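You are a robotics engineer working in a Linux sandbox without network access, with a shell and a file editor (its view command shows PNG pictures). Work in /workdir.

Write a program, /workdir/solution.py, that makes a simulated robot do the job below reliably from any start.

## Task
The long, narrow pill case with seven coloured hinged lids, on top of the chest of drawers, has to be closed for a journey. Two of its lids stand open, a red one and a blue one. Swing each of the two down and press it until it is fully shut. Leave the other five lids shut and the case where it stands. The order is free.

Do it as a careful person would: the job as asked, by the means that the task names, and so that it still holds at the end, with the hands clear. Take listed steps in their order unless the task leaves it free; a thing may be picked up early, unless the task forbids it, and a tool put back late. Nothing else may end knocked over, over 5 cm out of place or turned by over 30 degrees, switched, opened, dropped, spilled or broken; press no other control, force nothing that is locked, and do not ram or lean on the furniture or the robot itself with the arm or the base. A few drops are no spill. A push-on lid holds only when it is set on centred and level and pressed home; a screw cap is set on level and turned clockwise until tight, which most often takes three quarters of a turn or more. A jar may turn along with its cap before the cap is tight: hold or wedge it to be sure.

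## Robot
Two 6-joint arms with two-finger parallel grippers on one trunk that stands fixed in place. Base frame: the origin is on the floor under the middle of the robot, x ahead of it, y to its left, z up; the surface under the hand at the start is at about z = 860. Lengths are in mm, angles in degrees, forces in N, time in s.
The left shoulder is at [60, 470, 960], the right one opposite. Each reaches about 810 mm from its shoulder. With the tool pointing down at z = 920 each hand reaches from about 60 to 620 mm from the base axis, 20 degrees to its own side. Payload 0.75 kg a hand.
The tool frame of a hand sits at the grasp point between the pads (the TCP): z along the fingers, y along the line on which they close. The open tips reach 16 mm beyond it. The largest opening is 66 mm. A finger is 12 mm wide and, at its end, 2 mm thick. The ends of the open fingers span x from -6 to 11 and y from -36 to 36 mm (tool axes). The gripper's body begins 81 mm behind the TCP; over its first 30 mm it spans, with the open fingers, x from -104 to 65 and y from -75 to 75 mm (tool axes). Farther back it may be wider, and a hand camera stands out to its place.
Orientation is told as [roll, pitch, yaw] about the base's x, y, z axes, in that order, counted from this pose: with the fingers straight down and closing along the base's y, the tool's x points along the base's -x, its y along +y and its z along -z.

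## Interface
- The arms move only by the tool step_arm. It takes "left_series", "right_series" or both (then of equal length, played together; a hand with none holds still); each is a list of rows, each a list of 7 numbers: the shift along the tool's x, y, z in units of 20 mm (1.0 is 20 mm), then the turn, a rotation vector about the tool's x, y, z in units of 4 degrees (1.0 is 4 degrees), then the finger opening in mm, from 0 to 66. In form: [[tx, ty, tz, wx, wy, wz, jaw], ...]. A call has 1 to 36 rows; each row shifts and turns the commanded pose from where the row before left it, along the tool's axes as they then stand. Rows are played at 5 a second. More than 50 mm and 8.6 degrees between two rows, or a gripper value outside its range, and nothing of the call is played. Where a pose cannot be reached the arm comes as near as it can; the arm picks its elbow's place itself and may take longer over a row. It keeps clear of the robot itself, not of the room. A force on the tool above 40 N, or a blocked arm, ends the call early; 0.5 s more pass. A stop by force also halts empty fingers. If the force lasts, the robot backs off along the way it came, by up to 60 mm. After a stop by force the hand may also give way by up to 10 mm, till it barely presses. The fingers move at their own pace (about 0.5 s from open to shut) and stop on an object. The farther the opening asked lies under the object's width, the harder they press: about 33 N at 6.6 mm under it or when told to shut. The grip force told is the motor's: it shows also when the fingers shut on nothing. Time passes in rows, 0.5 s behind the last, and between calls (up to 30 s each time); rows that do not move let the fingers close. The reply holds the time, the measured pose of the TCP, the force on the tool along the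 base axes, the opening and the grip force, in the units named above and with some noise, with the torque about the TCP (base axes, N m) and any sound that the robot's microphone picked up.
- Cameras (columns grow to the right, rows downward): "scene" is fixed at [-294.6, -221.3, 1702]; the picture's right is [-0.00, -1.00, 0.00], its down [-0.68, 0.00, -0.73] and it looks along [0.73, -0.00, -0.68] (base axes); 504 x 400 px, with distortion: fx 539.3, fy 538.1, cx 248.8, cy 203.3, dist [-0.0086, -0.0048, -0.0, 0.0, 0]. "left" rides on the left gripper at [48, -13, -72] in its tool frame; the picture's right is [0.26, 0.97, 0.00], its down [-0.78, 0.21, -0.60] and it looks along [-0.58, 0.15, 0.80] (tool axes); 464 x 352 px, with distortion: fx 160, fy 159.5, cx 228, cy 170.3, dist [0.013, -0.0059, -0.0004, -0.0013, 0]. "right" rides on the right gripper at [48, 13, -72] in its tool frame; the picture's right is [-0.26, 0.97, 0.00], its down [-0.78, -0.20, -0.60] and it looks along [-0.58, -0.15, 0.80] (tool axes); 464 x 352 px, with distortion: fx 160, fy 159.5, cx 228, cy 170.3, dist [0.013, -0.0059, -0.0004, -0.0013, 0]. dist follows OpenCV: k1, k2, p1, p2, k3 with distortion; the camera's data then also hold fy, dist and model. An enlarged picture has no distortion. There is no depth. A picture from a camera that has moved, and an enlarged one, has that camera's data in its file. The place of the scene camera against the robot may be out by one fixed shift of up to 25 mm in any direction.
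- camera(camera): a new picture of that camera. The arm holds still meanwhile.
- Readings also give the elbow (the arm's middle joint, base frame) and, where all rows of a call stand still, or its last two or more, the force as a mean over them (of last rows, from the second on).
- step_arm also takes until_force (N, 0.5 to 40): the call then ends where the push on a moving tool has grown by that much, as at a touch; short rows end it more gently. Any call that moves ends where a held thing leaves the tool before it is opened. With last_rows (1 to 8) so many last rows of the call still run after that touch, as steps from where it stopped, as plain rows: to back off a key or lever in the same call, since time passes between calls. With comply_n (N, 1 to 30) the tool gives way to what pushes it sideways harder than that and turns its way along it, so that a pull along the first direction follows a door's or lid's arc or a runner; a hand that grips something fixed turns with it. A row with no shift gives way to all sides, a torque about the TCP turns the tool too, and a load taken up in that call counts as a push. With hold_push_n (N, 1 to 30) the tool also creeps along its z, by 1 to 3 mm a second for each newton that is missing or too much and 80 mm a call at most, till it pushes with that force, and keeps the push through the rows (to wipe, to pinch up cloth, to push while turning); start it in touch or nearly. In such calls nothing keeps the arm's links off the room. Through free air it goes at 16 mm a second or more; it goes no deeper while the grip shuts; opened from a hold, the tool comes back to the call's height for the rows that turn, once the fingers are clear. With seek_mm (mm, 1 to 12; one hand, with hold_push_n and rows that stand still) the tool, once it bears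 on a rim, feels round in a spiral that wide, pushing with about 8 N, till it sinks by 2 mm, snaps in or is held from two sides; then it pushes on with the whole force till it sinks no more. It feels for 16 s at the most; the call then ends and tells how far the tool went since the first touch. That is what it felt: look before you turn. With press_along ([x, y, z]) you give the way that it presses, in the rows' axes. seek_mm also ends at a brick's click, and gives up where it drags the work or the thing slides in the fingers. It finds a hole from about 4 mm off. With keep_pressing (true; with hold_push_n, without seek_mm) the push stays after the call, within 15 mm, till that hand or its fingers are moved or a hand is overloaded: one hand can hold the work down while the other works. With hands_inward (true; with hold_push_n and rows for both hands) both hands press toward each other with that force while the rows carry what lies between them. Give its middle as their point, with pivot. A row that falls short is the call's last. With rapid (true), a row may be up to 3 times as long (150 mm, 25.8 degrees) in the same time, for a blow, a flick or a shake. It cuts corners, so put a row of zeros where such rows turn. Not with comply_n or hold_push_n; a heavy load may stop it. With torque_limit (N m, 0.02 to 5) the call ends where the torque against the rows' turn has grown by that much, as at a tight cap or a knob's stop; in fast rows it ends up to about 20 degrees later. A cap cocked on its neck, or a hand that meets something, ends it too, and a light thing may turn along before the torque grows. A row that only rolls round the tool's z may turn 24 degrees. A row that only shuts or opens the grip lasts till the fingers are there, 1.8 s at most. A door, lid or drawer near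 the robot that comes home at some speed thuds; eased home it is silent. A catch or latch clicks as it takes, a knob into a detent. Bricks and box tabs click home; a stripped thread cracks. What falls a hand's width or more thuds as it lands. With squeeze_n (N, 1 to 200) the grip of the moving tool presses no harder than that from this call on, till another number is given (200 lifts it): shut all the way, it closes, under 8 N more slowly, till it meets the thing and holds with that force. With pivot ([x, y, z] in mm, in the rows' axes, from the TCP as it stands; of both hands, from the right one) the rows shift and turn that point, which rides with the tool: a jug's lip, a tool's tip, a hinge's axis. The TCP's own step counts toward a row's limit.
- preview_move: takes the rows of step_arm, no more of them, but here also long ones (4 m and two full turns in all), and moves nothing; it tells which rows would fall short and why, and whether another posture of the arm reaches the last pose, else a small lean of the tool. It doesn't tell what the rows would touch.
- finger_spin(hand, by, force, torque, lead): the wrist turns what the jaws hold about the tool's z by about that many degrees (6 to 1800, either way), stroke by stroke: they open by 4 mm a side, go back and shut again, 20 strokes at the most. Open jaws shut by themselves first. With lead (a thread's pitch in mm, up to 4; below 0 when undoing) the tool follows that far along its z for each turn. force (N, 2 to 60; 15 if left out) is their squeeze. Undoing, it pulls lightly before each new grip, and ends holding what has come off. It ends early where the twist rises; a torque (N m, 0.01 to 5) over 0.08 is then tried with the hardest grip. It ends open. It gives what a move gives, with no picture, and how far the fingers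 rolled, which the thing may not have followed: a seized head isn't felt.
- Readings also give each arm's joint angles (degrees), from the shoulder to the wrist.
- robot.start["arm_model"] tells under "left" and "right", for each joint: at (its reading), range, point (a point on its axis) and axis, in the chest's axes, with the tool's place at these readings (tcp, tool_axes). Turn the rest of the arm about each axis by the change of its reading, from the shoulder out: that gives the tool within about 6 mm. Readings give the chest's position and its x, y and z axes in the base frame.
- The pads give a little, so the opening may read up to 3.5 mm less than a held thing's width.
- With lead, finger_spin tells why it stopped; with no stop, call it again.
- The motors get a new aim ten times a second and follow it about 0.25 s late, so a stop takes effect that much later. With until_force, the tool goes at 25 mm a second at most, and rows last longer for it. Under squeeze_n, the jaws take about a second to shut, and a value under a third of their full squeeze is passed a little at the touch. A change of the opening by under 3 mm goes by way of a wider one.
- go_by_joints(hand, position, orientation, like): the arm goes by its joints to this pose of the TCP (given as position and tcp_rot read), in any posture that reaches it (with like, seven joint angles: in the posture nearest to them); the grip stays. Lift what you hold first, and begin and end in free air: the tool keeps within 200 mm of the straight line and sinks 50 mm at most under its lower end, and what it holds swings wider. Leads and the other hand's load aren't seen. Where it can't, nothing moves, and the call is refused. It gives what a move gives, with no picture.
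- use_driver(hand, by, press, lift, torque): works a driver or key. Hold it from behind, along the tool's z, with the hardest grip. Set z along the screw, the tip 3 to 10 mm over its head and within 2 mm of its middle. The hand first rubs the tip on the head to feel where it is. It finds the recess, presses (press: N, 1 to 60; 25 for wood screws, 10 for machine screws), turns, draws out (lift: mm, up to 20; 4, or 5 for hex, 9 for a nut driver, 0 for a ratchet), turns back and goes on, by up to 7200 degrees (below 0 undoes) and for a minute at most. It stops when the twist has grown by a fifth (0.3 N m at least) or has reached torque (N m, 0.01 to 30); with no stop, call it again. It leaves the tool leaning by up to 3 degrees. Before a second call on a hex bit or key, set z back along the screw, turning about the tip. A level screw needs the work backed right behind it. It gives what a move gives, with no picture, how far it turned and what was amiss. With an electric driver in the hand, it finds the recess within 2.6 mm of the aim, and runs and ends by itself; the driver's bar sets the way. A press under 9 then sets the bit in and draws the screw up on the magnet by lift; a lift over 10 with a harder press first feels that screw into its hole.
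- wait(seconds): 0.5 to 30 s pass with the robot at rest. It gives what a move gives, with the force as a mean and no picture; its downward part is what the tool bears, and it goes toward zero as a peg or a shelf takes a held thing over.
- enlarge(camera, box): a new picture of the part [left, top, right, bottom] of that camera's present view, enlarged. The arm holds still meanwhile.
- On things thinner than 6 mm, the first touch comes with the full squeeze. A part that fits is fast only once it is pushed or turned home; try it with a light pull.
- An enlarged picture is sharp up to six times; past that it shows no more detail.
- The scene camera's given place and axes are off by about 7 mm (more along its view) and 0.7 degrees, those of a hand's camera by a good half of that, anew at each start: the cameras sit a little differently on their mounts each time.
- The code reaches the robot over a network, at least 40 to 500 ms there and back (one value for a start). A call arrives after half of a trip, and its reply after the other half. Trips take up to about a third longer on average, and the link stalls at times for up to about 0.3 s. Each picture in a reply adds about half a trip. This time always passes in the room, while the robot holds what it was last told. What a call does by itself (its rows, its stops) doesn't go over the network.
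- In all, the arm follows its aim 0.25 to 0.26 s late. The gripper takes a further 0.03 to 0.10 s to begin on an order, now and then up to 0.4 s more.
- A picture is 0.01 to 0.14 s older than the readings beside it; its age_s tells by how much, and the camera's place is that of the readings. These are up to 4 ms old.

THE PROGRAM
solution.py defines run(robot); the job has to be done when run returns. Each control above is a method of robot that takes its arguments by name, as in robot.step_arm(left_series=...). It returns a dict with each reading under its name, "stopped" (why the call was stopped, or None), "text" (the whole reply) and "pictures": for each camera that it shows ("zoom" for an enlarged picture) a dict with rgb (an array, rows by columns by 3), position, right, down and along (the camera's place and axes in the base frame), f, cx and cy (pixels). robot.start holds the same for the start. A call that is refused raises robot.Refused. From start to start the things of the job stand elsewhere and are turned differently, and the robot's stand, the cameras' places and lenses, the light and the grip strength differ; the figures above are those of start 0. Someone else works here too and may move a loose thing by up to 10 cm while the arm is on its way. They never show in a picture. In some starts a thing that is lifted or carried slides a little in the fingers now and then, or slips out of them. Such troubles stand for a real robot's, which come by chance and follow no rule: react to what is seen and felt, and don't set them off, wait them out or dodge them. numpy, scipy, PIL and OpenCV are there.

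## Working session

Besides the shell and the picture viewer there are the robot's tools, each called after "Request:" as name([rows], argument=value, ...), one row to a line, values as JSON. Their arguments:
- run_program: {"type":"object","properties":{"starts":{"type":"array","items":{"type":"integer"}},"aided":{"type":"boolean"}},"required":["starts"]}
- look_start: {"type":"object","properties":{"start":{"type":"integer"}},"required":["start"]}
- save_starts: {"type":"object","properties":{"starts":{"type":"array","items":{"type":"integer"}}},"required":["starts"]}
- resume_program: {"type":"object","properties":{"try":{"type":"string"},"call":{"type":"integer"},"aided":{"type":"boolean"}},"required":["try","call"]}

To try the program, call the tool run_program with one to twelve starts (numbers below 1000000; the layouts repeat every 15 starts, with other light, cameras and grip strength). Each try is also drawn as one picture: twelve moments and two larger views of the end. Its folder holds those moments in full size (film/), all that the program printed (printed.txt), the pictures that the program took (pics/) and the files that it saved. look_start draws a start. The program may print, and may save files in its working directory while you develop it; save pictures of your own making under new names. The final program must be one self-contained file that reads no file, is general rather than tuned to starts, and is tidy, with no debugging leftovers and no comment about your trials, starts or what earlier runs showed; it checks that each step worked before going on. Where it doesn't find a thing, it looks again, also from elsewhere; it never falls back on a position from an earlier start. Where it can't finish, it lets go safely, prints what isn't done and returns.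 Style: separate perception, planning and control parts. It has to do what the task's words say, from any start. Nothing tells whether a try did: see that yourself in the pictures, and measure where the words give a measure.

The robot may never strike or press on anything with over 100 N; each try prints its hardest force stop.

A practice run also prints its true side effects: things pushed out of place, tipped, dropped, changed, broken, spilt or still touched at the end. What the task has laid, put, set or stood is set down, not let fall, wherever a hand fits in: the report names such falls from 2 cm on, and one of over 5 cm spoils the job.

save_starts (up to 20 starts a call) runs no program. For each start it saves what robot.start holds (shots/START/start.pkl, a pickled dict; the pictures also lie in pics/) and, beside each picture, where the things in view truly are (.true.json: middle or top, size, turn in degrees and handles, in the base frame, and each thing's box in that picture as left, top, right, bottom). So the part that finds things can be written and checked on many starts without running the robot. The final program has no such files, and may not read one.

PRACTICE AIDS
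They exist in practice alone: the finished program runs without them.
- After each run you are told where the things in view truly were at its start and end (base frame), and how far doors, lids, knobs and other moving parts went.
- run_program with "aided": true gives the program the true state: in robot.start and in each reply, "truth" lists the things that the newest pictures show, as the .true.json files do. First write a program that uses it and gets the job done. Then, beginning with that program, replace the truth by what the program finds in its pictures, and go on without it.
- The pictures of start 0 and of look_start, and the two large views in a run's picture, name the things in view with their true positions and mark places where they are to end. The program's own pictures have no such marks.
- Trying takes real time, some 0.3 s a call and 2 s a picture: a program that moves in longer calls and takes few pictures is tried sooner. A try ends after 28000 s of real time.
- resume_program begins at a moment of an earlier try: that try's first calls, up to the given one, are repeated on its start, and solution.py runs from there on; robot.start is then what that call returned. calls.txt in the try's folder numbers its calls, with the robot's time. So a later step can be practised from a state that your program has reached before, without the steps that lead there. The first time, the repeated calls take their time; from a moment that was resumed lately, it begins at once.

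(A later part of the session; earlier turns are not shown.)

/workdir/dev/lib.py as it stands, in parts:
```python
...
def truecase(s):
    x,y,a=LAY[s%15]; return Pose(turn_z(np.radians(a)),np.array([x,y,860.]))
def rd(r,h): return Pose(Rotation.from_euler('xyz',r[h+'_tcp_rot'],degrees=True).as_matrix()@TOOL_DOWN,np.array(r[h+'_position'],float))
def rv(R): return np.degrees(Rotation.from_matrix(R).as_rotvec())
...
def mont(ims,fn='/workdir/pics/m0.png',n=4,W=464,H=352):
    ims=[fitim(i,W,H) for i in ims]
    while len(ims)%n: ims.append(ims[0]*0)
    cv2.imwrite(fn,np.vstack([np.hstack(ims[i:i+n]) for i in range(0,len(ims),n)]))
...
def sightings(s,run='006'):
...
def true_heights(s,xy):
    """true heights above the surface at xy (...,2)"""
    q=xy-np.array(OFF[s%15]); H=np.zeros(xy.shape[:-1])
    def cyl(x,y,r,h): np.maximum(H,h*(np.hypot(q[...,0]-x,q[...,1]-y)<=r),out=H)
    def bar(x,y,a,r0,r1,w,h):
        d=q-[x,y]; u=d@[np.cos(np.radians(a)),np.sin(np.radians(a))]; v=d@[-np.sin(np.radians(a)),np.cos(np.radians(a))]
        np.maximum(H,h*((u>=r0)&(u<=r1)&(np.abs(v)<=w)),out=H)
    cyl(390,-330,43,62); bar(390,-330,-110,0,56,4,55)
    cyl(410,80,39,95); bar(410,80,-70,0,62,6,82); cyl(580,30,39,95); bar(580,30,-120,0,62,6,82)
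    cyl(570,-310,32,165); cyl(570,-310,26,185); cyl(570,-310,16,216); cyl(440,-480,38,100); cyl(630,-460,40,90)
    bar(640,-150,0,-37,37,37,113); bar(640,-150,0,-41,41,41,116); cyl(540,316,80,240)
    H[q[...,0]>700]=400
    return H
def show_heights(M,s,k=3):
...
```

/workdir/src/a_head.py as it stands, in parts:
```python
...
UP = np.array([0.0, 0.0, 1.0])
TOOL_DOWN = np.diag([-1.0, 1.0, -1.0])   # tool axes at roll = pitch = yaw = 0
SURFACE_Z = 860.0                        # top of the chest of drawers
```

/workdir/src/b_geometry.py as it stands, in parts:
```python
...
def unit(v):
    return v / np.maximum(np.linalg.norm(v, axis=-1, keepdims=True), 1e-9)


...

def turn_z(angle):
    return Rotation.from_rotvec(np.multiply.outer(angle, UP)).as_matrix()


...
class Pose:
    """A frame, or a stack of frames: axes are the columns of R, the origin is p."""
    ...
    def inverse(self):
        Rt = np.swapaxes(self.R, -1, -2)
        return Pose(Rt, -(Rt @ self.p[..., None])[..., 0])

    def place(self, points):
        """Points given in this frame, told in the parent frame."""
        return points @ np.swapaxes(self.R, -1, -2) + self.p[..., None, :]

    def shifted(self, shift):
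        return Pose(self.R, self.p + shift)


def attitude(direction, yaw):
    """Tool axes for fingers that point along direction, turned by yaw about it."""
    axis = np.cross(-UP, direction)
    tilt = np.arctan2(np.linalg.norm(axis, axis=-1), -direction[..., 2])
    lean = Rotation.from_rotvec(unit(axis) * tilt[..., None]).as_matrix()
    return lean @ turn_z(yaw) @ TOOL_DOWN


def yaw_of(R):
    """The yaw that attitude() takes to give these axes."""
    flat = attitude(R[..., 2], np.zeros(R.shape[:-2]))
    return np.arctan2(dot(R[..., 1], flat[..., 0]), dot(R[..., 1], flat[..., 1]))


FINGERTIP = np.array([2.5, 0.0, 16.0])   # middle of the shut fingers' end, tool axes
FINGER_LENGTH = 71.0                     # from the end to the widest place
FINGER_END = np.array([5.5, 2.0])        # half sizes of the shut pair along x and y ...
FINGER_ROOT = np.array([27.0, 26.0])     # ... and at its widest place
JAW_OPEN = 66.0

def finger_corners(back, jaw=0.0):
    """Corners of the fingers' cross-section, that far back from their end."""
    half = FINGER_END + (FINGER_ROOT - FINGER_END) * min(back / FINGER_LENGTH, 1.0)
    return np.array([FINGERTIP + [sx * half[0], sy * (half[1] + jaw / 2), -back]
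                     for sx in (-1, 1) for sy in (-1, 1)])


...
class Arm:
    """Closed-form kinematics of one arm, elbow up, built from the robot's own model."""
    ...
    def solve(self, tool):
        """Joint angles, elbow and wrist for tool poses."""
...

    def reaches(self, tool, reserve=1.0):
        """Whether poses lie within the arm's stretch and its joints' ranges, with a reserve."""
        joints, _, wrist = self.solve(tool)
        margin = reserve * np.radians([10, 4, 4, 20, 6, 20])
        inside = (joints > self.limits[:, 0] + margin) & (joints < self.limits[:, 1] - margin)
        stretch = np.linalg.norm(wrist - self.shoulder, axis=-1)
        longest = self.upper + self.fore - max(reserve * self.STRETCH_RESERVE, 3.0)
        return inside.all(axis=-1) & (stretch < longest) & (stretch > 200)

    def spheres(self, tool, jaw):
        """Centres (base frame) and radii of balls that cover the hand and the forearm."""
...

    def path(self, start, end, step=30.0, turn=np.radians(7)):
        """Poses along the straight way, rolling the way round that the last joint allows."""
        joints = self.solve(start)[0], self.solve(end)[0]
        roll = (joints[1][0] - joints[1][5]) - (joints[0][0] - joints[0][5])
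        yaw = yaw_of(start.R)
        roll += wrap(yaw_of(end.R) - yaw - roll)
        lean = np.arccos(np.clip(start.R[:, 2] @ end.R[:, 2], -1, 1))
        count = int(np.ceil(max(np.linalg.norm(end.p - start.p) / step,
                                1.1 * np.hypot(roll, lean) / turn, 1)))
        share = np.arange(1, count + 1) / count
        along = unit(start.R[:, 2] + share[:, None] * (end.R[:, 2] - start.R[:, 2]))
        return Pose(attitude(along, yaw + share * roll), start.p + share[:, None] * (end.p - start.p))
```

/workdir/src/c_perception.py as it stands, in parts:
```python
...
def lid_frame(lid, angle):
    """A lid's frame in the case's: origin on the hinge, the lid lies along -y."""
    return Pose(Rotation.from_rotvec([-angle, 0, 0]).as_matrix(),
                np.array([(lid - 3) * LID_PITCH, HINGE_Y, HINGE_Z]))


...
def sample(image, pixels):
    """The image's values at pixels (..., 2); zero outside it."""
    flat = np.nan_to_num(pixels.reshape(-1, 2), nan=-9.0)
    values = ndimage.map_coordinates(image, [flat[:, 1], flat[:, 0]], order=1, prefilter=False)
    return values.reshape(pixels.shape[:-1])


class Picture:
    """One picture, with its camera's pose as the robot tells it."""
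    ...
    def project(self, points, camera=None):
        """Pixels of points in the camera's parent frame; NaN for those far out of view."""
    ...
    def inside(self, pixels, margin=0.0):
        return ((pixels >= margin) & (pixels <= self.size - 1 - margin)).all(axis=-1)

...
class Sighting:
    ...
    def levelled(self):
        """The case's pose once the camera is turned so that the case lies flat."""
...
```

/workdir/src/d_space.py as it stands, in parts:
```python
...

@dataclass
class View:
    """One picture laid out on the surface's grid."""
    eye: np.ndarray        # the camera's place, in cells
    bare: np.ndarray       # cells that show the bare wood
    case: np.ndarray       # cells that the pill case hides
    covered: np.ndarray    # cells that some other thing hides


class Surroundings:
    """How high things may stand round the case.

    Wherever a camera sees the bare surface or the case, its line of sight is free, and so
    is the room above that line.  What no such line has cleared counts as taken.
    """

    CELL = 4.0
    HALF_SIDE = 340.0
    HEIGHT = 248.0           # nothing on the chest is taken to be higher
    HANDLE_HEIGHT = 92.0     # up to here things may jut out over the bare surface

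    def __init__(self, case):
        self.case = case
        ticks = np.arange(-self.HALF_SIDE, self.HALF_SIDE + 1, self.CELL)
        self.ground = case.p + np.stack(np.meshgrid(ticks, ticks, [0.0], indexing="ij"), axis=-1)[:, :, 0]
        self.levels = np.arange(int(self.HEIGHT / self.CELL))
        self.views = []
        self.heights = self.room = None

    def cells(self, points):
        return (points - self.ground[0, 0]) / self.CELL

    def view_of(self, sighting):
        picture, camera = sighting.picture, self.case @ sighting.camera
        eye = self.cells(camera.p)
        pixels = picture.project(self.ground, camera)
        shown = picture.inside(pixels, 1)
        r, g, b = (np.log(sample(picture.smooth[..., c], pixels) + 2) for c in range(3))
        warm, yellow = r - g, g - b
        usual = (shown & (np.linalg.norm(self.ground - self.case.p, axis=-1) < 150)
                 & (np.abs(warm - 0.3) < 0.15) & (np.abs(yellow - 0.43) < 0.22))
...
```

View /workdir/pics/m0.png

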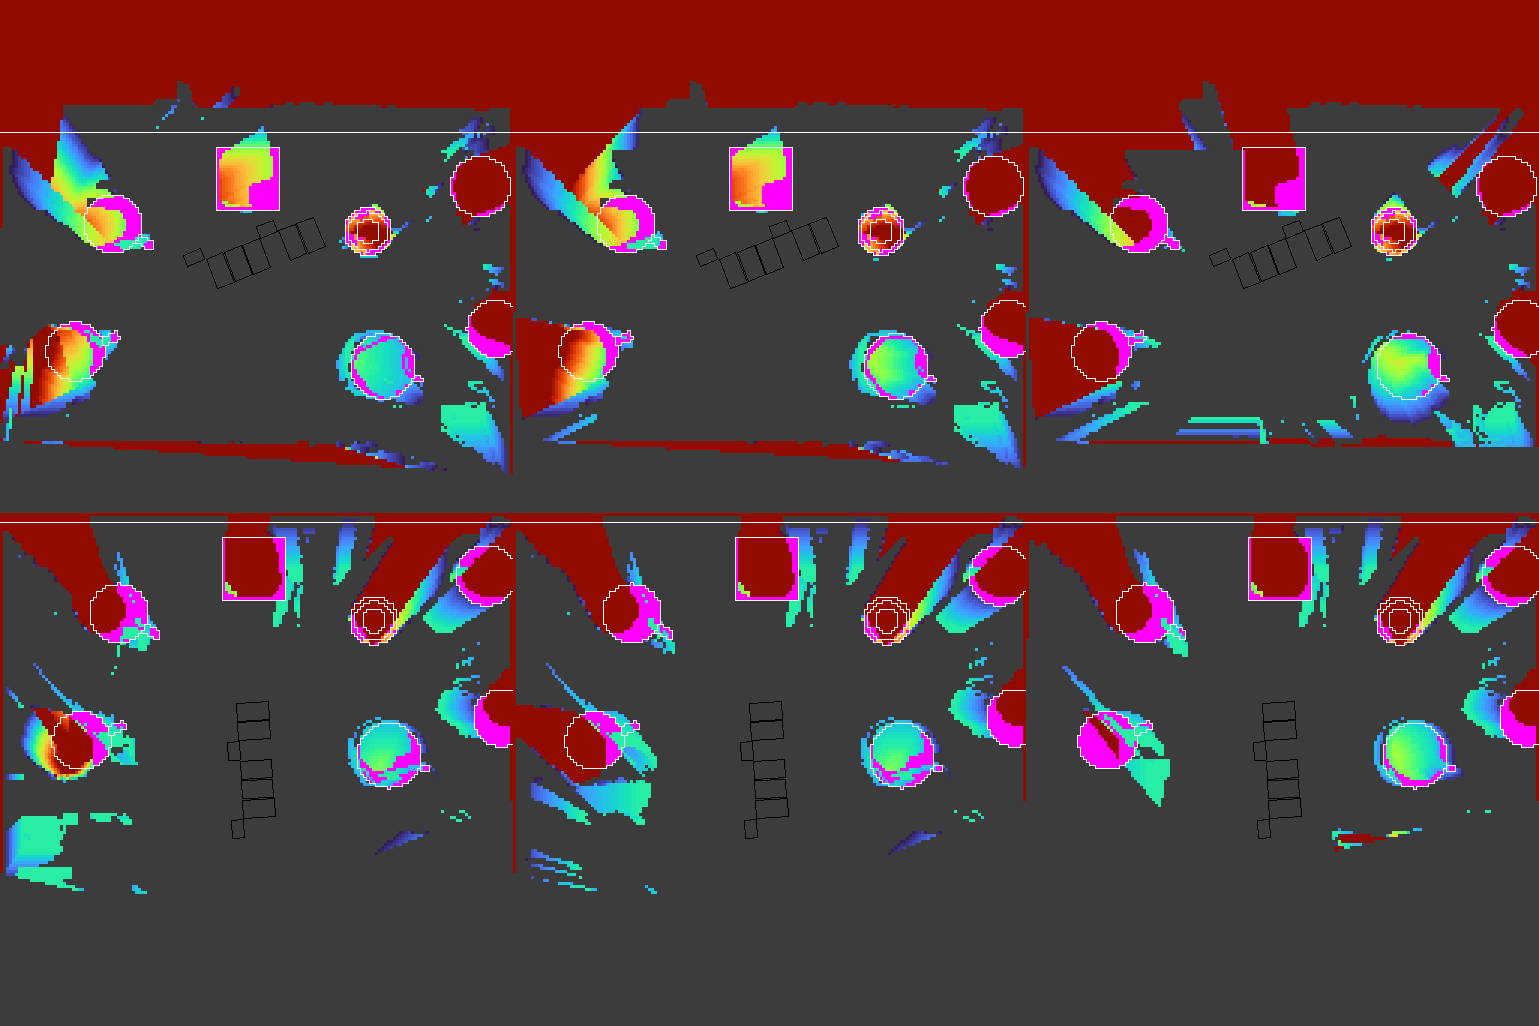

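```bash
cd /workdir; python - <<'E'
s=open('src/d_space.py').read()
i=s.index('@dataclass\nclass View:')
s=s[:i]+'''@dataclass
class View:
    """One picture laid out on the surface's grid."""
    eye: np.ndarray        # the camera's place, in cells
    reach: np.ndarray      # down to which level the line of sight to each cell is free
    covered: np.ndarray    # cells that some thing other than the case hides


def disc(radius):
    return cv2.getStructuringElement(cv2.MORPH_ELLIPSE, (2 * radius + 1,) * 2)


class Surroundings:
    """How high things may stand round the case.

    Wherever a camera sees the bare surface or the case, its line of sight is free, and so
    is the room above that line.  What no such line has cleared counts as taken.
    """

    CELL = 4.0
    HALF_SIDE = 340.0
    LEVELS = 62              # nothing on the chest is taken to be higher
    HANDLE_LEVELS = 22       # up to here things may jut out over the bare surface

    def __init__(self, case):
        self.case = case
        ticks = np.arange(-self.HALF_SIDE, self.HALF_SIDE + 1, self.CELL)
        self.ground = case.p + np.stack(np.meshgrid(ticks, ticks, [0.0], indexing="ij"), axis=-1)[:, :, 0]
        self.views = []
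        self.heights = self.room = None

    def cells(self, points):
        return (points - self.ground[0, 0]) / self.CELL

    def bare_wood(self, picture, pixels):
        """Which cells show wood, and which show something else that isn't the dark robot."""
        shown = picture.inside(pixels, 1)
        r, g, b = (np.log(sample(picture.smooth[..., c], pixels) + 2) for c in range(3))
        warm, yellow = r - g, g - b
        usual = (shown & (np.linalg.norm(self.ground - self.case.p, axis=-1) < 150)
                 & (np.abs(warm - 0.3) < 0.15) & (np.abs(yellow - 0.43) < 0.22))
        if usual.sum() < 100:
            return np.zeros_like(shown), np.zeros_like(shown)
        warm, yellow = warm - np.median(warm[usual]), yellow - np.median(yellow[usual])
        shade = np.median(g[usual]) - g
        deepen = np.clip(shade, 0, 1)                    # shadows deepen the wood's colour
        wood = (warm > -0.08) & (warm < 0.08 + 0.12 * deepen) & (yellow > -0.11) & (yellow < 0.10 + 0.16 * deepen)
        lit = shown & (shade < 1)
        return ndimage.binary_opening(lit & wood, np.ones((3, 3))), lit & ~wood

    def view_of(self, sighting):
        camera = self.case @ sighting.camera
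        eye = self.cells(camera.p)
        bare, other = self.bare_wood(sighting.picture, sighting.picture.project(self.ground, camera))
        reach = np.full(bare.shape, self.LEVELS, np.uint8)
        boxes = []
        for lid in np.flatnonzero(sighting.support > 0.45):
            frame = lid_frame(lid, sighting.angles[lid])
            boxes.append(CASE_BOX * [1 / 6, 1.1, 1.1] + frame.p * [1, 0, 0])
            boxes += [frame.place(LID_BOX * [1.1, 0.3, 1] - [0, along, 0]) for along in (0, 11, 22, 33)]
        for box in sorted(boxes, key=lambda box: box[:, 2].max()):
            cells = self.cells(self.case.place(box))
            cast = eye + (cells - eye) * (eye[2] / (eye[2] - cells[:, 2:]))
            outline = cv2.convexHull(np.rint(cast[:, 1::-1] * 16).astype(np.int32))
            cv2.fillConvexPoly(reach, outline, int(cells[:, 2].max()), shift=4)
        reach = cv2.erode(reach, disc(1))
        reach[bare & (reach == self.LEVELS)] = 0
        return View(eye, reach, other & (reach == self.LEVELS))

    @staticmethod
    def scaled(layer, eye, scale, border):
        """The layer's values that many times as far out from under the eye."""
        warp = np.array([[scale, 0, (1 - scale) * eye[1]], [0, scale, (1 - scale) * eye[0]]])
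        return cv2.warpAffine(layer, warp, layer.shape[::-1], borderValue=border,
                              flags=cv2.INTER_NEAREST | cv2.WARP_INVERSE_MAP)

    def cleared_by(self, view):
        """The places, level by level, that this view's lines of sight pass through."""
        scales = view.eye[2] / np.maximum(view.eye[2] - np.arange(self.LEVELS) - 0.5, 1e-3)
        return np.stack([self.scaled(view.reach, view.eye, scale, self.LEVELS) <= level
                         for level, scale in enumerate(scales)], axis=-1)

    def carve(self,need=1):
        """Work out the heights from all views."""
        cleared = np.array([self.cleared_by(view) for view in self.views])
        taken = (np.logical_or.accumulate(cleared, axis=-1).sum(axis=0) < need).astype(np.uint8)
        on_surface = cleared[..., 0].sum(axis=0) >= 2
        if on_surface.any():
            taken[:int(np.median(on_surface.argmax(axis=0)[on_surface.any(axis=0)])) + 2] = 0
        local = np.abs(self.case.inverse().place(self.ground))
        own = (local[..., 0] < 100) & (local[..., 1] < 29)
        taken[own] = 0
        taken = cv2.morphologyEx(taken, cv2.MORPH_OPEN, disc(2))
        jutting = cv2.dilate(taken, disc(3))
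        jutting[..., :self.HANDLE_LEVELS] = cv2.dilate(taken[..., 5], disc(8))[..., None]
        taken = (taken > 0) | ((jutting > 0) & ~cleared.any(axis=0) & ~own[..., None])
        self.heights = np.where(taken.any(axis=-1), self.LEVELS - taken[..., ::-1].argmax(axis=-1), 0)
'''
open('src/d_space.py','w').write(s)
E
sed -i 's/H\[q\[...,0\]>700\]=400/H[q[...,0]>735]=400/' dev/lib.py
python - <<'E'
exec(open('dev/lib.py').read())
ims=[]
for s in (12,7):
    st,SS=sightings(s)
    for sel,need in(([0,1,2,3,4,5],1),([0,1,2,3,4,5],2),([1,2,3,4,5],1)):
        M=Surroundings(truecase(s)); t0=time.time()
        M.views=[M.view_of(SS[i][2]) for i in sel]; M.carve(need)
        ims.append(show_heights(M,s))
mont(ims,n=3,W=513,H=440)
E
```

```text
(no output)
```

View /workdir/pics/m0.png

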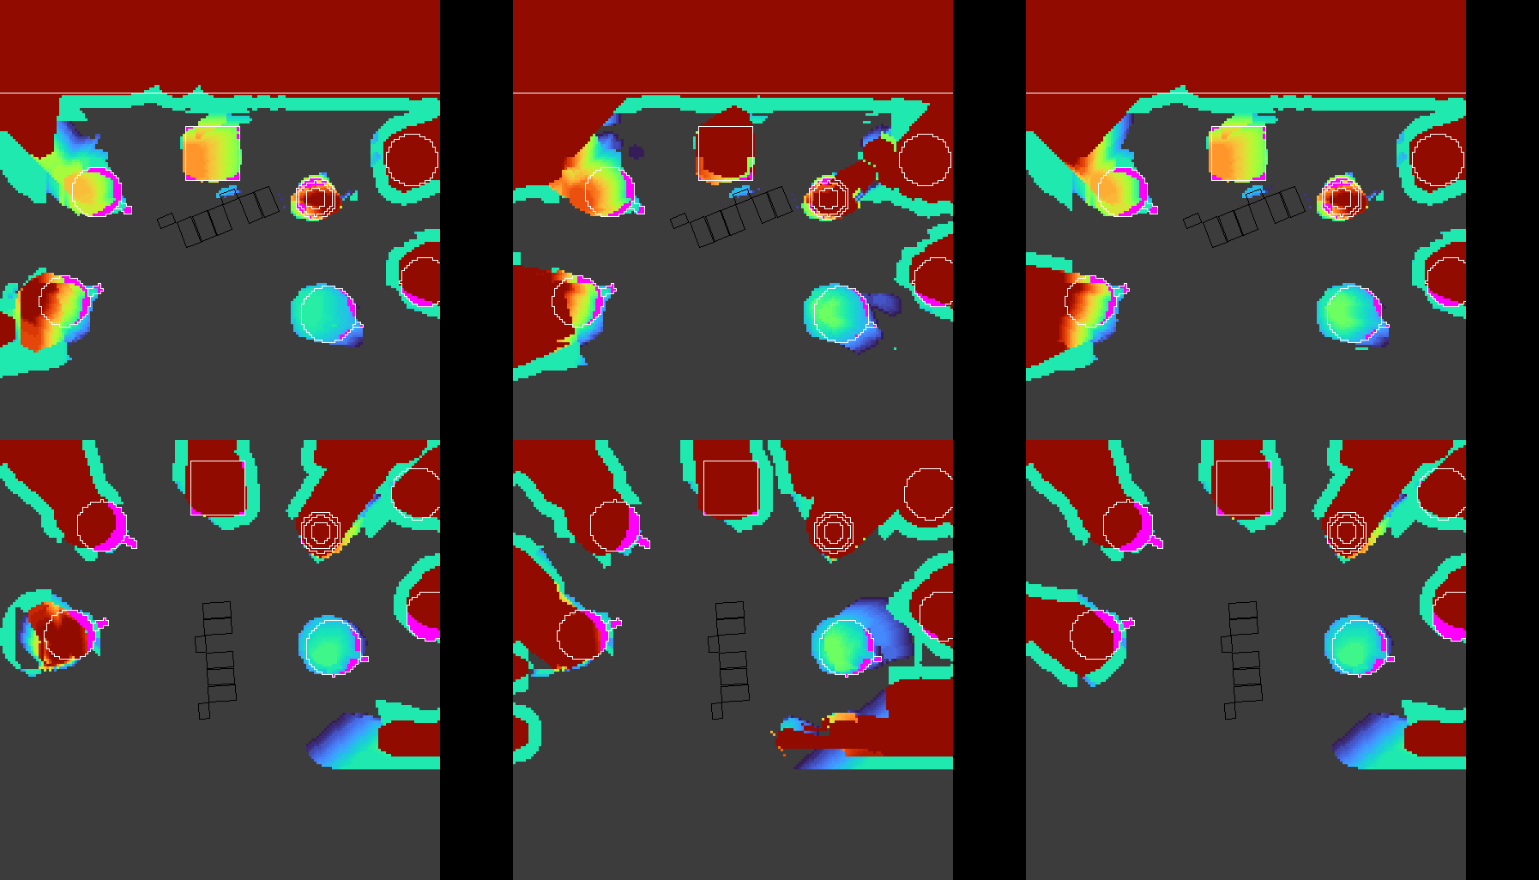

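```bash
cd /workdir; python - <<'E'
s=open('src/b_geometry.py').read()
s=s.replace('''def turn_z(angle):
    return Rotation.from_rotvec(np.multiply.outer(angle, UP)).as_matrix()
''','''def turn(axis, angle):
    return Rotation.from_rotvec(axis * np.asarray(angle)[..., None]).as_matrix()


def turn_z(angle):
    return turn(UP, angle)


def turned(vector, axis, angle):
    """A vector that is square to a unit axis, turned about it."""
    return np.cos(angle)[..., None] * vector + np.sin(angle)[..., None] * np.cross(axis, vector)


def angle_between(R1, R2):
    return Rotation.from_matrix(R1.T @ R2).magnitude()
''')
s=s.replace('''    def shifted(self, shift):
        return Pose(self.R, self.p + shift)
''','''    def shifted(self, shift):
        p = self.p + shift
        return Pose(np.broadcast_to(self.R, p.shape + (3,)).copy(), p)
''')
s=s.replace('''    lean = Rotation.from_rotvec(unit(axis) * tilt[..., None]).as_matrix()
    return lean @ turn_z(yaw) @ TOOL_DOWN''','''    return turn(unit(axis), tilt) @ turn_z(yaw) @ TOOL_DOWN''')
s=s.replace('''def finger_corners(back, jaw=0.0):
    """Corners of the fingers' cross-section, that far back from their end."""
    half = FINGER_END + (FINGER_ROOT - FINGER_END) * min(back / FINGER_LENGTH, 1.0)
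''','''def fingertip(tool):
    return tool.p + tool.R @ FINGERTIP


def finger_section(back):
    return FINGER_END + (FINGER_ROOT - FINGER_END) * np.clip(back / FINGER_LENGTH, 0, 1)


def finger_corners(back, jaw=0.0):
    """Corners of the fingers' cross-section, that far back from their end."""
    half = finger_section(back)
''')
s=s.replace('''    def reaches(self, tool, reserve=1.0):''','''    def tool_at(self, joints):
        """Tool poses for joint angles."""
        swing, dip, elbow, twist, bend, roll = np.moveaxis(joints, -1, 0)
        hinge = turned(np.array([0.0, 1.0, 0.0]), UP, swing)
        upper = turned(UP, hinge, dip)
        fore = turned(upper, hinge, elbow)
        across = turned(hinge, fore, twist)
        along = turned(fore, across, bend)
        closing = turned(across, along, roll)
        return Pose(np.stack([np.cross(closing, along), closing, along], axis=-1),
                    self.shoulder + self.upper * upper + self.fore * fore + self.hand * along)

    def reaches(self, tool, reserve=1.0):''')
s=s.replace("def path(self, start, end, step=30.0, turn=np.radians(7)):","def path(self, start, end, step=24.0, swing=np.radians(6)):").replace("1.1 * np.hypot(roll, lean) / turn, 1)","1.1 * np.hypot(roll, lean) / swing, 1)")
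open('src/b_geometry.py','w').write(s)

s=open('src/d_space.py').read()
s='''

class HandCamera:
    """How a camera sits on its hand, and what it can see from there."""

    def __init__(self, data, tool):
        self.lens = Picture(data)
        self.told = tool.inverse() @ self.lens.camera
        self.mount = self.told
        self.calibrated = False

    def sees(self, points, jaw, margin=12.0):
        """Whether points (tool frame) lie in the picture and clear of the fingers."""
        seen = self.lens.inside(self.lens.project(points, self.mount), margin)
        ray = points - self.mount.p
        ray = ray / np.maximum(ray[..., 2:], 1e-3)
        for back in np.arange(0, FINGER_LENGTH, 10):
            x, y, _ = np.moveaxis(self.mount.p - FINGERTIP + ray * (FINGERTIP[2] - back - self.mount.p[2]), -1, 0)
            half_x, width = finger_section(back)
            seen &= (np.abs(x) > half_x + 6) | (np.abs(np.abs(y) - (jaw + width) / 2) > width / 2 + 6)
        return seen

    def calibrate(self, pictures):
        """Correct the mount by where the open fingers' tips show in these pictures."""
        brightest = np.max([p.value / np.percentile(p.value, 80) for p in pictures], axis=0)
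        corners = FINGERTIP + np.array([[FINGER_END[0], side * (JAW_OPEN / 2 + 0.5), 0] for side in (-1, 1)])
        seen = []
        for expected, inward in zip(self.lens.project(corners, self.told), (0.5, -0.5)):
            left, top = np.rint(expected).astype(int) - 24
            patch = cv2.resize(brightest[top:top + 49, left:left + 49], None, fx=4, fy=4)
            labels, _ = ndimage.label(patch <= np.interp(0.4, (0, 1), np.percentile(patch, (8, 80))))
            finger = (np.argwhere(labels == 1 + np.bincount(labels.ravel())[1:].argmax())[:, ::-1] - 1.5) / 4
            seen.append(finger[np.argmax(finger @ [inward, -1.0])] + [left, top])
        fit = least_squares(lambda shift: (self.lens.project(corners, self.told.shifted(shift)) - seen).ravel(),
                            np.zeros(3))
        if np.linalg.norm(fit.x) < 20 and np.abs(fit.fun).max() < 2.5:
            self.mount, self.calibrated = self.told.shifted(fit.x), True


'''+s[s.index('@dataclass\nclass View:'):s.index('    def view_of(self')]+'''    def view_of(self, sighting):
        camera = self.case @ sighting.camera
        eye = self.cells(camera.p)
        bare, other = self.bare_wood(sighting.picture, sighting.picture.project(self.ground, camera))
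        boxes = []
        for lid in range(7):
            frame = lid_frame(lid, sighting.angles[lid])
            boxes.append((lid, CASE_BOX * [1 / 6, 1.1, 1.1] + frame.p * [1, 0, 0]))
            boxes += [(lid, frame.place(LID_BOX * [1.1, 0.3, 1] - [0, along, 0])) for along in (0, 11, 22, 33)]
        reach = np.full(bare.shape, self.LEVELS, np.uint8)
        behind_case = np.zeros(bare.shape, np.uint8)
        for lid, box in sorted(boxes, key=lambda item: item[1][:, 2].max()):
            cells = self.cells(self.case.place(box))
            cast = eye + (cells - eye) * (eye[2] / (eye[2] - cells[:, 2:]))
            outline = cv2.convexHull(np.rint(cast[:, 1::-1] * 16).astype(np.int32))
            cv2.fillConvexPoly(behind_case, outline, 1, shift=4)
            if sighting.support[lid] > 0.45:
                cv2.fillConvexPoly(reach, outline, int(cells[:, 2].max()), shift=4)
        reach = cv2.erode(reach, disc(1))
        reach[bare & (reach == self.LEVELS)] = 0
        return View(eye, reach, other & (cv2.dilate(behind_case, disc(3)) == 0))

    def along_sight(self, layer, eye, level, border=0, downward=False):
        """Carry a map of the surface up the lines of sight to a level, or that level's map down."""
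        scale = (eye[2] / max(eye[2] - level - 0.5, 1e-3)) ** (-1 if downward else 1)
        warp = np.array([[scale, 0, (1 - scale) * eye[1]], [0, scale, (1 - scale) * eye[0]]])
        return cv2.warpAffine(layer, warp, layer.shape[::-1], borderValue=border,
                              flags=cv2.INTER_NEAREST | cv2.WARP_INVERSE_MAP)

    def carve(self, sightings):
        """Work out the heights, and the distance from every place to the nearest thing."""
        cleared = np.array([[self.along_sight(view.reach, view.eye, level, self.LEVELS) <= level
                             for level in range(self.LEVELS)] for view in map(self.view_of, sightings)])
        cleared = np.moveaxis(cleared, 1, -1)
        free = cleared.any(axis=0)
        free[self.before_the_edge(cleared[..., 0].sum(axis=0) >= 2) | self.under_the_case()] = True
        taken = (~np.logical_or.accumulate(free, axis=-1)).astype(np.uint8)
        taken = cv2.morphologyEx(taken, cv2.MORPH_OPEN, disc(2))
        jutting = cv2.dilate(taken, disc(3))
        jutting[..., :self.HANDLE_LEVELS] = cv2.dilate(taken[..., 5], disc(9))[..., None]
        taken = (jutting > 0) & ~free
        self.heights = np.where(taken.any(axis=-1), self.LEVELS - taken[..., ::-1].argmax(axis=-1), 0)
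        solid = np.arange(self.LEVELS + 18) < self.heights[..., None]
        self.room = self.CELL * np.where(solid, 0.5 - ndimage.distance_transform_edt(solid),
                                         ndimage.distance_transform_edt(~solid) - 0.5)

    def before_the_edge(self, bare):
        """Cells between the robot and the surface's front edge."""
        first = bare.argmax(axis=0)
        farthest = np.percentile(first[bare.any(axis=0)], 80) if bare.any() else 0
        return np.arange(len(bare))[:, None] < np.minimum(ndimage.grey_opening(first, 31), farthest) + 2

    def under_the_case(self):
        x, y, _ = np.moveaxis(self.case.inverse().place(self.ground), -1, 0)
        under = (np.abs(x) < 99) & (np.abs(y) < 29)
        for lid in TASK_LIDS:
            under |= (np.abs(x - (lid - 3) * LID_PITCH) < 17) & (y > 0) & (y < 43)
        return under

    def distance(self, points):
        """From points to the nearest thing; below zero inside it."""
        cells = (self.cells(points) - [0, 0, 0.5]).reshape(-1, 3)
        return ndimage.map_coordinates(self.room, cells.T, order=1, mode="nearest").reshape(points.shape[:-1])

    def unexplained(self, sighting, camera, jaw):
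        """Area (square mm) near the case that is hidden although nothing known stands in the way."""
        view = self.view_of(sighting)
        heights = cv2.dilate(self.heights.astype(np.uint8), disc(2))
        known = np.any([self.along_sight(heights, view.eye, level, downward=True) > level
                        for level in range(0, self.LEVELS, 2)], axis=0)
        tool = self.case @ sighting.camera @ camera.mount.inverse()
        watched = (camera.sees(tool.inverse().place(self.ground), jaw) & self.surface
                   & (np.linalg.norm(self.ground - self.case.p, axis=-1) < 230))
        return ndimage.binary_opening(view.covered & watched & ~known, np.ones((3, 3))).sum() * self.CELL ** 2
'''
s=s.replace('''        self.views = []
        self.heights = self.room = None
''','''        self.surface = self.heights = self.room = None
''')
s=s.replace('''        free[self.before_the_edge(cleared[..., 0].sum(axis=0) >= 2) | self.under_the_case()] = True
''','''        self.surface = cleared[..., 0].sum(axis=0) >= 3
        free[self.before_the_edge(cleared[..., 0].sum(axis=0) >= 2) | self.under_the_case()] = True
''')
s=s.replace("lit & ~wood\n","lit & ~wood & (shade > -0.05)\n").replace('''"""Which cells show wood, and which show something else that isn't the dark robot."""''','''"""Which cells show wood, and which show something else that is neither black nor a glare."""''')
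open('src/d_space.py','w').write(s)
E
cat > src/e_planning.py <<'E'


# ======================================================================================
# Planning: where to look from, and how to stroke a lid shut
# ======================================================================================

SAFE_Z = SURFACE_Z + 255.0               # above this the hand passes over everything
PRESS_RADIUS = 32.0                      # from the hinge to where the lid is pressed
SURVEY_OFFSETS = ((0, 200), (0, -200), (-190, 0), (90, 0))     # of the camera from the case
SURVEY_HEIGHT = 330.0


def tool_with_tip(R, tip):
    return Pose(R, np.zeros(3)).shifted(tip - R @ FINGERTIP)


def parking_pose(arm):
    return Pose(TOOL_DOWN, np.array([260.0, 430.0 * arm.side, SAFE_Z + 25]))


def pose_overhead(arm, tool):
    """The nearest pose in reach at the safe height with the tool's present axes, or None."""
    inward = unit((arm.shoulder - tool.p) * [1, 1, 0])
    rise = max(SAFE_Z + 5 - fingertip(tool)[2], 0.0)
    options = tool.shifted(rise * UP + np.arange(0, 260, 20)[:, None] * inward)
    good = np.flatnonzero(arm.reaches(options, reserve=0.5))
    return options[good[0]] if len(good) else None


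def route(arm, start, end):
    """Poses to pass on a way at the safe height, so that all of it is in reach."""
    outward = unit((end.p - arm.shoulder) * [1, 1, 0])
    hub = np.append((arm.shoulder + 330 * outward)[:2], SAFE_Z + 25)
    hubs = [Pose(attitude(-UP, np.array(yaw_of(tool.R))), hub) for tool in (start, end)]
    for stops in ([end], hubs[:1] + [end], hubs[1:] + [end], hubs + [end]):
        legs = [arm.path(a, b) for a, b in zip([start] + stops, stops)]
        if all(arm.reaches(leg, reserve=0.3).all() for leg in legs):
            return stops
    return [parking_pose(arm), end]


def viewpoint(arm, camera, wish, subject, seed=0):
    """A pose at the safe height whose camera is near wish and sees all of subject, and its cost."""
    rng = np.random.default_rng(seed)
    count, middle = 40000, subject.mean(axis=0)
    place = np.column_stack([wish[:2] + rng.uniform(-220, 220, (count, 2)), rng.uniform(15, 50, count) + SAFE_Z])
    along = unit(unit(middle - place) + rng.normal(0, 0.4, (count, 3)))
    tools = Pose(attitude(along, rng.uniform(-np.pi, np.pi, count)), place)
    tools = tools[arm.reaches(tools) & (along[:, 2] < -0.7)]
    tools = tools[camera.sees(tools.inverse().place(subject), JAW_OPEN, margin=25).all(axis=-1)]
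    centres, radii = arm.spheres(tools, JAW_OPEN)
    tools = tools[((centres[..., 2] - radii).min(axis=-1) > SAFE_Z)
                  & ((centres[..., 0] + radii).max(axis=-1) < middle[0] + 130)
                  & (np.abs(centres[..., 1]) + radii < np.abs(arm.shoulder[1]) + 50).all(axis=-1)]
    if not len(tools.p):
        return None, np.inf
    ring = np.array([[r * np.cos(a), r * np.sin(a), 0] for r in (90, 170, 250) for a in np.arange(16) * np.pi / 8])
    shown = camera.sees(tools.inverse().place(ring + [*middle[:2], SURFACE_Z]), JAW_OPEN).mean(axis=-1)
    cost = np.linalg.norm((tools @ camera.mount).p - wish, axis=-1) + 250 * (1 - shown)
    return tools[cost.argmin()], cost.min()


class Bearing:
    """Turns true tool poses on the map into the readings at which the hand takes them."""

    def __init__(self, frame=Pose(np.eye(3), np.zeros(3)), twist=np.eye(3)):
        self.frame, self.twist = frame, twist

    @classmethod
    def taken_from(cls, sighting, camera, map_case):
        """The bearing that holds near the posture from which the hand camera saw the case."""
        case = sighting.levelled()
        true = case @ sighting.camera @ camera.mount.inverse()
        read = sighting.picture.camera @ camera.told.inverse()
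        return cls((case @ map_case.inverse()).shifted(read.p - true.p), read.R @ true.R.T)

    def __call__(self, tool):
        placed = self.frame @ tool
        return Pose(self.twist @ placed.R, placed.p)


@dataclass
class Stroke:
    """Tool poses on the map, all with the same axes, that shut one lid."""
    entry: Pose            # at the safe height
    lookout: Pose          # close to the lid, with the case in view
    hover: Pose            # above the place behind the lid
    swing: Pose            # from behind the lid to just above its shut place
    home: Pose             # on the shut lid
    leave: Pose            # drawn back from there


class StrokePlanner:
    """Chooses the posture that shuts a lid with the most room to spare."""

    # Gap to the lid's back, depth under its top edge, and the cost of making do with them.
    FITS = ((8.0, 15.0, 0.0), (5.0, 11.0, 25.0))
    FINGER_ROOM, BODY_ROOM, APPROACH_ROOM = 9.0, 24.0, 34.0

    def __init__(self, arm, camera, surroundings, bearing, angles, lid):
        self.arm, self.camera, self.surroundings, self.bearing = arm, camera, surroundings, bearing
        self.case, self.angles, self.lid = surroundings.case, angles, lid
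        self.hinge = self.case @ lid_frame(lid, 0.0)

    def plan(self, seed=0):
        """The best stroke, or None; another seed favours other postures."""
        R, cost = self.postures()
        cost = cost + np.random.default_rng(seed).uniform(0, 30 if seed else 1, len(cost))
        options = []
        for gap, depth, price in self.FITS:
            tools = tool_with_tip(R[:, None], self.tip_way(R, gap, depth))
            good = np.flatnonzero(self.in_reach(tools).all(axis=-1))
            total = price + cost[good] + self.crowding(tools[good][:, ::2], self.FINGER_ROOM, self.BODY_ROOM)
            options += [(total[i], tools[good[i]]) for i in np.argsort(total)[:40]]
        best_cost, best = np.inf, None
        for cost, tools in sorted(options, key=lambda option: option[0]):
            if cost >= best_cost:
                break
            lookout, lookout_cost = self.lookout(tools[0], tools[-1])
            entry, entry_cost = self.entry(lookout) if lookout else (None, np.inf)
            if cost + lookout_cost + entry_cost < best_cost:
                best_cost = cost + lookout_cost + entry_cost
                best = Stroke(entry, lookout, tools[0], tools[1:-2], tools[-2], tools[-1])
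        return best

    def postures(self):
        """Tool axes to choose from, and how awkward each is for pushing the lid."""
        tilt, side, yaw = np.radians([(tilt, side, yaw) for tilt in range(0, 43, 6)
                                      for side in range(0, 360, 15 if tilt > 6 else 45 if tilt else 360)
                                      for yaw in range(0, 360, 15)]).T
        along = np.stack([np.sin(tilt) * np.cos(side), np.sin(tilt) * np.sin(side), -np.cos(tilt)], axis=-1)
        R = self.case.R @ attitude(along, yaw)
        edges = (finger_corners(30) - finger_corners(0)) @ np.swapaxes(self.case.R.T @ R, -1, -2)
        overhang = np.degrees(np.arctan2(-edges[..., 1], edges[..., 2]).max(axis=-1))
        cost = 0.5 * np.degrees(tilt) + 0.15 * np.maximum(overhang - 24, 0) ** 2
        good = self.arm.reaches(self.bearing(tool_with_tip(R, self.hinge.p + 30 * UP)))
        return R[good], cost[good]

    def tip_way(self, R, gap, depth):
        """The fingertip's way for each posture: hover, swing, home and leave."""
        angle = max(self.angles[self.lid], np.radians(20))
        along = R[..., 2] @ self.case.R
        if angle > np.radians(75):
            edge = lid_frame(self.lid, angle).R @ [0, -LID_LENGTH - TAB_LENGTH, LID_TOP]
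            flanks = np.concatenate([finger_corners(back) for back in range(0, 40, 2)]) - FINGERTIP
            flanks = flanks @ np.swapaxes(self.case.R.T @ R, -1, -2)
            behind = max(edge[1], 0) + gap + np.where(flanks[..., 2] < depth, -flanks[..., 1], 0).max(axis=-1)
            top = edge[2] - depth + 5            # rising at first keeps the lid's edge from jamming
            way = [(behind + share * (2 - behind), top - 5 * (1 - share)) for share in (0, 0.25, 0.5, 0.75, 1)]
            arc = np.radians([80, 67, 54, 41, 28, 16])
            radii = np.linspace(top, PRESS_RADIUS + 1, len(arc))
        else:
            way, arc = [], np.linspace(angle + np.radians(35), np.radians(16), 6)
            radii = np.full(len(arc), PRESS_RADIUS + 1)
        way += list(zip(-radii * np.cos(arc), radii * np.sin(arc))) + [(-PRESS_RADIUS, LID_TOP)]
        way = np.stack([np.stack(np.broadcast_arrays(0 * along[:, 0], y, z), axis=-1) for y, z in way], axis=1)
        way = np.concatenate([way[:, :1] - 45 * along[:, None], way, way[:, -1:] - 70 * along[:, None]], axis=1)
        return self.hinge.place(way)

    def in_reach(self, tools):
        return self.arm.reaches(self.bearing(tools), reserve=1.3)

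    def gaps(self, tools):
        """For each ball of the arm, the distance to the nearest thing or other open lid."""
        centres, radii = self.arm.spheres(tools, 0.0)
        distance = self.surroundings.distance(centres)
        for lid in TASK_LIDS:
            if lid != self.lid and self.angles[lid] > np.radians(15):
                local = (self.case @ lid_frame(lid, self.angles[lid])).inverse().place(centres)
                distance = np.minimum(distance, np.linalg.norm(local - np.clip(local, *LID_BOX[[0, -1]]), axis=-1))
        return distance - radii, radii

    def crowding(self, tools, finger_room, body_room):
        """The cost of coming nearer to things than wished, along each row of poses."""
        gaps, radii = self.gaps(tools)
        wished = np.interp(radii, (6, 17), (finger_room, body_room))
        short = np.maximum(wished - gaps.min(axis=-2), 0) ** 2
        return short[..., radii < 13].max(axis=-1) + 0.5 * short[..., radii >= 13].max(axis=-1) + short.mean(axis=-1)

    def lids_shown(self, tools):
        """Which lids the hand camera sees from these poses."""
        marks = np.array([[[(lid - 3) * LID_PITCH, y, HINGE_Z] for y in (-HINGE_Y, HINGE_Y)] for lid in range(7)])
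        seen = self.camera.sees(tools.inverse().place(self.case.place(marks.reshape(-1, 3))), 0.0, margin=16)
        return seen.reshape(-1, 7, 2).all(axis=-1)

    def cheapest(self, tools, cost, goals):
        """Of these poses the best, counting the room on the straight ways to the goals."""
        order = np.argsort(cost)[:60]
        tools, cost = tools[order], cost[order]
        if not len(cost):
            return None, np.inf
        share = np.linspace(0, 0.8, 5)[:, None]
        for goal in goals:
            ways = tools[:, None].shifted(share * (goal.p - tools.p[:, None]))
            cost = cost + 0.3 * self.crowding(ways, 0.6 * self.APPROACH_ROOM, self.APPROACH_ROOM) / len(goals)
            cost = np.where(self.in_reach(ways).all(axis=-1), cost, np.inf)
        return (tools[cost.argmin()] if np.isfinite(cost.min()) else None), cost.min()

    def lookout(self, hover, leave):
        across = np.arange(-120, 121, 15)
        shifts = np.array([[x, y, z] for x in across for y in across for z in (75, 95, 120, 150)], float)
        tools = tool_with_tip(hover.R, self.hinge.p + shifts)
        shown = self.lids_shown(tools)
        count = shown[:, OTHER_LIDS].sum(axis=-1)
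        good = (count >= 3) & shown[:, self.lid] & self.in_reach(tools)
        cost = 6.0 * (5 - count) + 0.2 * np.linalg.norm(tools.p - hover.p, axis=-1)
        return self.cheapest(tools[good], cost[good], (hover, leave))

    def entry(self, lookout):
        across = np.arange(-240, 241, 30)
        rise = SAFE_Z + 5 - fingertip(lookout)[2]
        tools = lookout.shifted(np.array([[x, y, rise] for x in across for y in across]))
        good = self.in_reach(tools)
        count = self.lids_shown(tools)[:, OTHER_LIDS].sum(axis=-1)
        cost = 10.0 * (count < 4) + 0.08 * np.linalg.norm((tools.p - lookout.p)[:, :2], axis=-1)
        return self.cheapest(tools[good], cost[good], (lookout,))
E
python - <<'E'
s=open('dev/lib.py').read()
s=s.replace("cyl(390,-330,43,62); bar(390,-330,-110,0,56,4,55)","cyl(394.4,-317.8,43,62); bar(390,-330,-110,0,56,4,55)")
s=s.replace("cyl(410,80,39,95); bar(410,80,-70,0,62,6,82); cyl(580,30,39,95); bar(580,30,-120,0,62,6,82)","cyl(403.5,97.9,39,95); bar(410,80,-70,0,58,6,82); cyl(589.5,46.5,39,95); bar(580,30,-120,0,58,6,82)").replace("cyl(440,-480,38,100)","cyl(459.7,-476.5,38,100)")
s+='''
class TrueMap(Surroundings):
    def __init__(self,s,case=None):
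        super().__init__(case or truecase(s))
        T=truecase(s)@self.case.inverse()
        self.heights=np.minimum(np.ceil(true_heights(s,T.place(self.ground)[...,:2])/self.CELL),self.LEVELS+17).astype(int)
        solid=np.arange(self.LEVELS+18)<self.heights[...,None]
        self.room=self.CELL*np.where(solid,.5-ndimage.distance_transform_edt(solid),ndimage.distance_transform_edt(~solid)-.5)
def describe(pl,S,TM=None):
    R=pl.case.R.T@S.hover.R; al=R[:,2]; ed=(finger_corners(30)-finger_corners(0))@R.T
    def g(tools,m):
        old=pl.surroundings; pl.surroundings=m; a,r=pl.gaps(tools); pl.surroundings=old; a=a.min(0); return '%d/%d'%(a[r<13].min(),a[r>=13].min())
    def seg(a,b): return a.shifted(np.linspace(0,1,8)[:,None]*(b.p-a.p))
    W=[S.swing,seg(S.hover,S.swing[0]),seg(S.home,S.leave)]; W=Pose(np.concatenate([w.R for w in W]),np.concatenate([w.p for w in W]))
    A=[seg(S.entry,S.lookout),seg(S.lookout,S.hover),seg(S.leave,S.lookout)]; A=Pose(np.concatenate([w.R for w in A]),np.concatenate([w.p for w in A]))
    tip=lambda t: pl.hinge.inverse().place(fingertip(t)[None])[0].round()
    return 'lid%d tilt %d over %d yaw %d start %s look %s n=%d entry n=%d gaps %s app %s'%(pl.lid,np.degrees(np.arccos(-al[2])),np.degrees(np.arctan2(-ed[:,1],ed[:,2]).max()),np.degrees(yaw_of(R)),tip(S.swing[0])[1:],tip(S.lookout),pl.lids_shown(S.lookout[None]).sum(),pl.lids_shown(S.entry[None]).sum(),g(W,pl.surroundings),g(A,pl.surroundings))+(' TRUE %s app %s'%(g(W,TM),g(A,TM)) if TM else '')
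'''
open('dev/lib.py','w').write(s)
E
cat > dev/t4.py <<'E'
exec(open('/workdir/dev/lib.py').read())
st=pickle.load(open('/workdir/shots/1/start.pkl','rb'))
arm=Arm('right',st); cam=HandCamera(st['pictures']['right'],rd(st,'right'))
P=rd(st,'right'); Q=arm.tool_at(arm.solve(P)[0]); print(Q.p-P.p,rv(Q.R.T@P.R))
for s in (map(int,sys.argv[1:]) if sys.argv[1:] else range(14)):
    M=TrueMap(s); ang=np.radians([110,0,0,0,110,0,0.])
    for lid in (0,4):
        t0=time.time(); pl=StrokePlanner(arm,cam,M,Bearing(),ang,lid); S=pl.plan()
        print(s,describe(pl,S) if S else None,'%.1fs'%(time.time()-t0)); ang[lid]=0
E
python dev/t4.py
```

```text
[0. 0. 0.] [ 0.  0. -0.]
0 lid0 tilt 0 over 16 yaw 89 start [35. 27.] look [-2. 21. 75.] n=7 entry n=7 gaps 66/57 app 84/102 1.2s
0 lid4 tilt 0 over 20 yaw 105 start [36. 27.] look [-2. 21. 75.] n=7 entry n=7 gaps 59/62 app 87/90 1.0s
1 lid0 tilt 0 over 16 yaw 89 start [35. 27.] look [-11.  28.  75.] n=7 entry n=7 gaps 74/57 app 96/121 1.2s
1 lid4 tilt 6 over 25 yaw 105 start [38. 27.] look [-6. 14. 75.] n=7 entry n=7 gaps 59/36 app 71/46 0.9s
2 lid0 tilt 0 over 20 yaw 75 start [36. 27.] look [-8. 32. 75.] n=7 entry n=7 gaps 27/48 app 45/59 0.7s
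2 lid4 tilt 6 over 10 yaw 89 start [33. 27.] look [-12.  18.  75.] n=6 entry n=7 gaps 115/78 app 132/127 1.0s
3 lid0 tilt 36 over 31 yaw 75 start [40. 27.] look [-33.   7.  75.] n=7 entry n=6 gaps 39/48 app 55/79 0.2s
3 lid4 tilt 42 over 49 yaw -30 start [47. 27.] look [-15.  -4.  95.] n=5 entry n=7 gaps 33/46 app 58/63 0.2s
4 lid0 tilt 5 over 23 yaw 29 start [36. 27.] look [34. 58. 75.] n=4 entry n=6 gaps 49/21 app 56/44 1.2s
4 lid4 tilt 5 over 17 yaw 119 start [35. 27.] look [ 5. 21. 75.] n=7 entry n=7 gaps 81/76 app 95/102 1.0s
5 lid0 tilt 0 over 20 yaw 75 start [36. 27.] look [ 2. 30. 75.] n=7 entry n=7 gaps 38/49 app 63/79 1.4s
5 lid4 tilt 12 over 22 yaw 105 start [37. 27.] look [-14.  16.  75.] n=7 entry n=7 gaps 58/35 app 66/59 1.0s
6 lid0 tilt 17 over 24 yaw -75 start [37. 27.] look [ 42. -34.  95.] n=7 entry n=7 gaps 13/13 app 26/33 0.8s<string>:76: RuntimeWarning: invalid value encountered in arccos
Traceback (most recent call last):
  File "/workdir/dev/t4.py", line 9, in <module>
    print(s,describe(pl,S) if S else None,'%.1fs'%(time.time()-t0)); ang[lid]=0
            ~~~~~~~~^^^^^^
  File "<string>", line 76, in describe
ValueError: cannot convert float NaN to integer
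```

```bash
cd /workdir; sed -i 's/np.arccos(-al\[2\])/np.arccos(min(1,-al[2]))+.005/' dev/lib.py
sed -i 's/for tilt in range(0, 43, 6)/for tilt in range(0, 46, 5)/; s/for z in (75, 95, 120, 150)/for z in (85, 105, 125, 150)/' src/e_planning.py
python dev/t4.py 3 6 7 8 9 10 11 12 13
```

```text
[0. 0. 0.] [ 0.  0. -0.]
3 lid0 tilt 35 over 30 yaw 75 start [40. 27.] look [-33.   7.  85.] n=7 entry n=7 gaps 39/48 app 56/80 0.3s
3 lid4 tilt 35 over 47 yaw -14 start [37. 31.] look [-18.  11. 105.] n=5 entry n=5 gaps 44/38 app 68/56 0.2s
6 lid0 tilt 20 over 25 yaw -75 start [38. 27.] look [ 42. -34. 105.] n=7 entry n=7 gaps 15/15 app 29/36 0.9s
6 lid4 tilt 0 over 22 yaw -14 start [34. 27.] look [19. 44. 85.] n=5 entry n=7 gaps 0/48 app 32/60 1.2s
7 lid0 tilt 0 over 20 yaw 75 start [36. 27.] look [ 2. 30. 85.] n=7 entry n=7 gaps 72/63 app 96/123 1.5s
7 lid4 tilt 0 over 23 yaw 119 start [37. 27.] look [ 1. 15. 85.] n=7 entry n=7 gaps 81/74 app 110/114 1.1s
8 lid0 tilt 5 over 20 yaw 89 start [36. 27.] look [-20.  27.  85.] n=7 entry n=7 gaps 75/63 app 98/110 1.3s
8 lid4 tilt 20 over 25 yaw 89 start [38. 27.] look [-30.  -5.  85.] n=6 entry n=7 gaps 67/48 app 84/69 1.1s
9 lid0 tilt 5 over 24 yaw 75 start [37. 27.] look [-9. 32. 85.] n=7 entry n=7 gaps 70/67 app 89/106 1.3s
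9 lid4 tilt 15 over 26 yaw 105 start [38. 27.] look [-12.  17.  85.] n=7 entry n=7 gaps 4/49 app 24/91 0.9s
10 lid0 tilt 10 over 14 yaw 75 start [35. 27.] look [ 0. 45. 85.] n=7 entry n=7 gaps 60/32 app 75/39 1.2s
10 lid4 tilt 5 over 17 yaw 105 start [35. 27.] look [ 0. 30. 85.] n=7 entry n=7 gaps 70/79 app 85/124 1.2s
11 lid0 tilt 30 over 23 yaw -90 start [37. 27.] look [ 45.   2. 125.] n=7 entry n=7 gaps 20/19 app 32/34 0.3s
11 lid4 tilt 5 over 17 yaw 105 start [35. 27.] look [-2. 30. 85.] n=7 entry n=7 gaps 51/29 app 66/38 1.1s
12 lid0 tilt 25 over 41 yaw 89 start [45. 27.] look [ -5. -14.  85.] n=7 entry n=6 gaps 28/30 app 45/74 0.7s
12 lid4 tilt 30 over 43 yaw -15 start [35. 31.] look [-14.   5. 105.] n=5 entry n=5 gaps -1/29 app 18/59 0.2s
13 lid0 tilt 10 over 15 yaw 89 start [35. 27.] look [11. 32. 85.] n=7 entry n=7 gaps 52/39 app 69/56 1.4s
13 lid4 tilt 0 over 20 yaw 105 start [36. 27.] look [ 0. 21. 85.] n=7 entry n=7 gaps 84/31 app 101/45 1.4s
```

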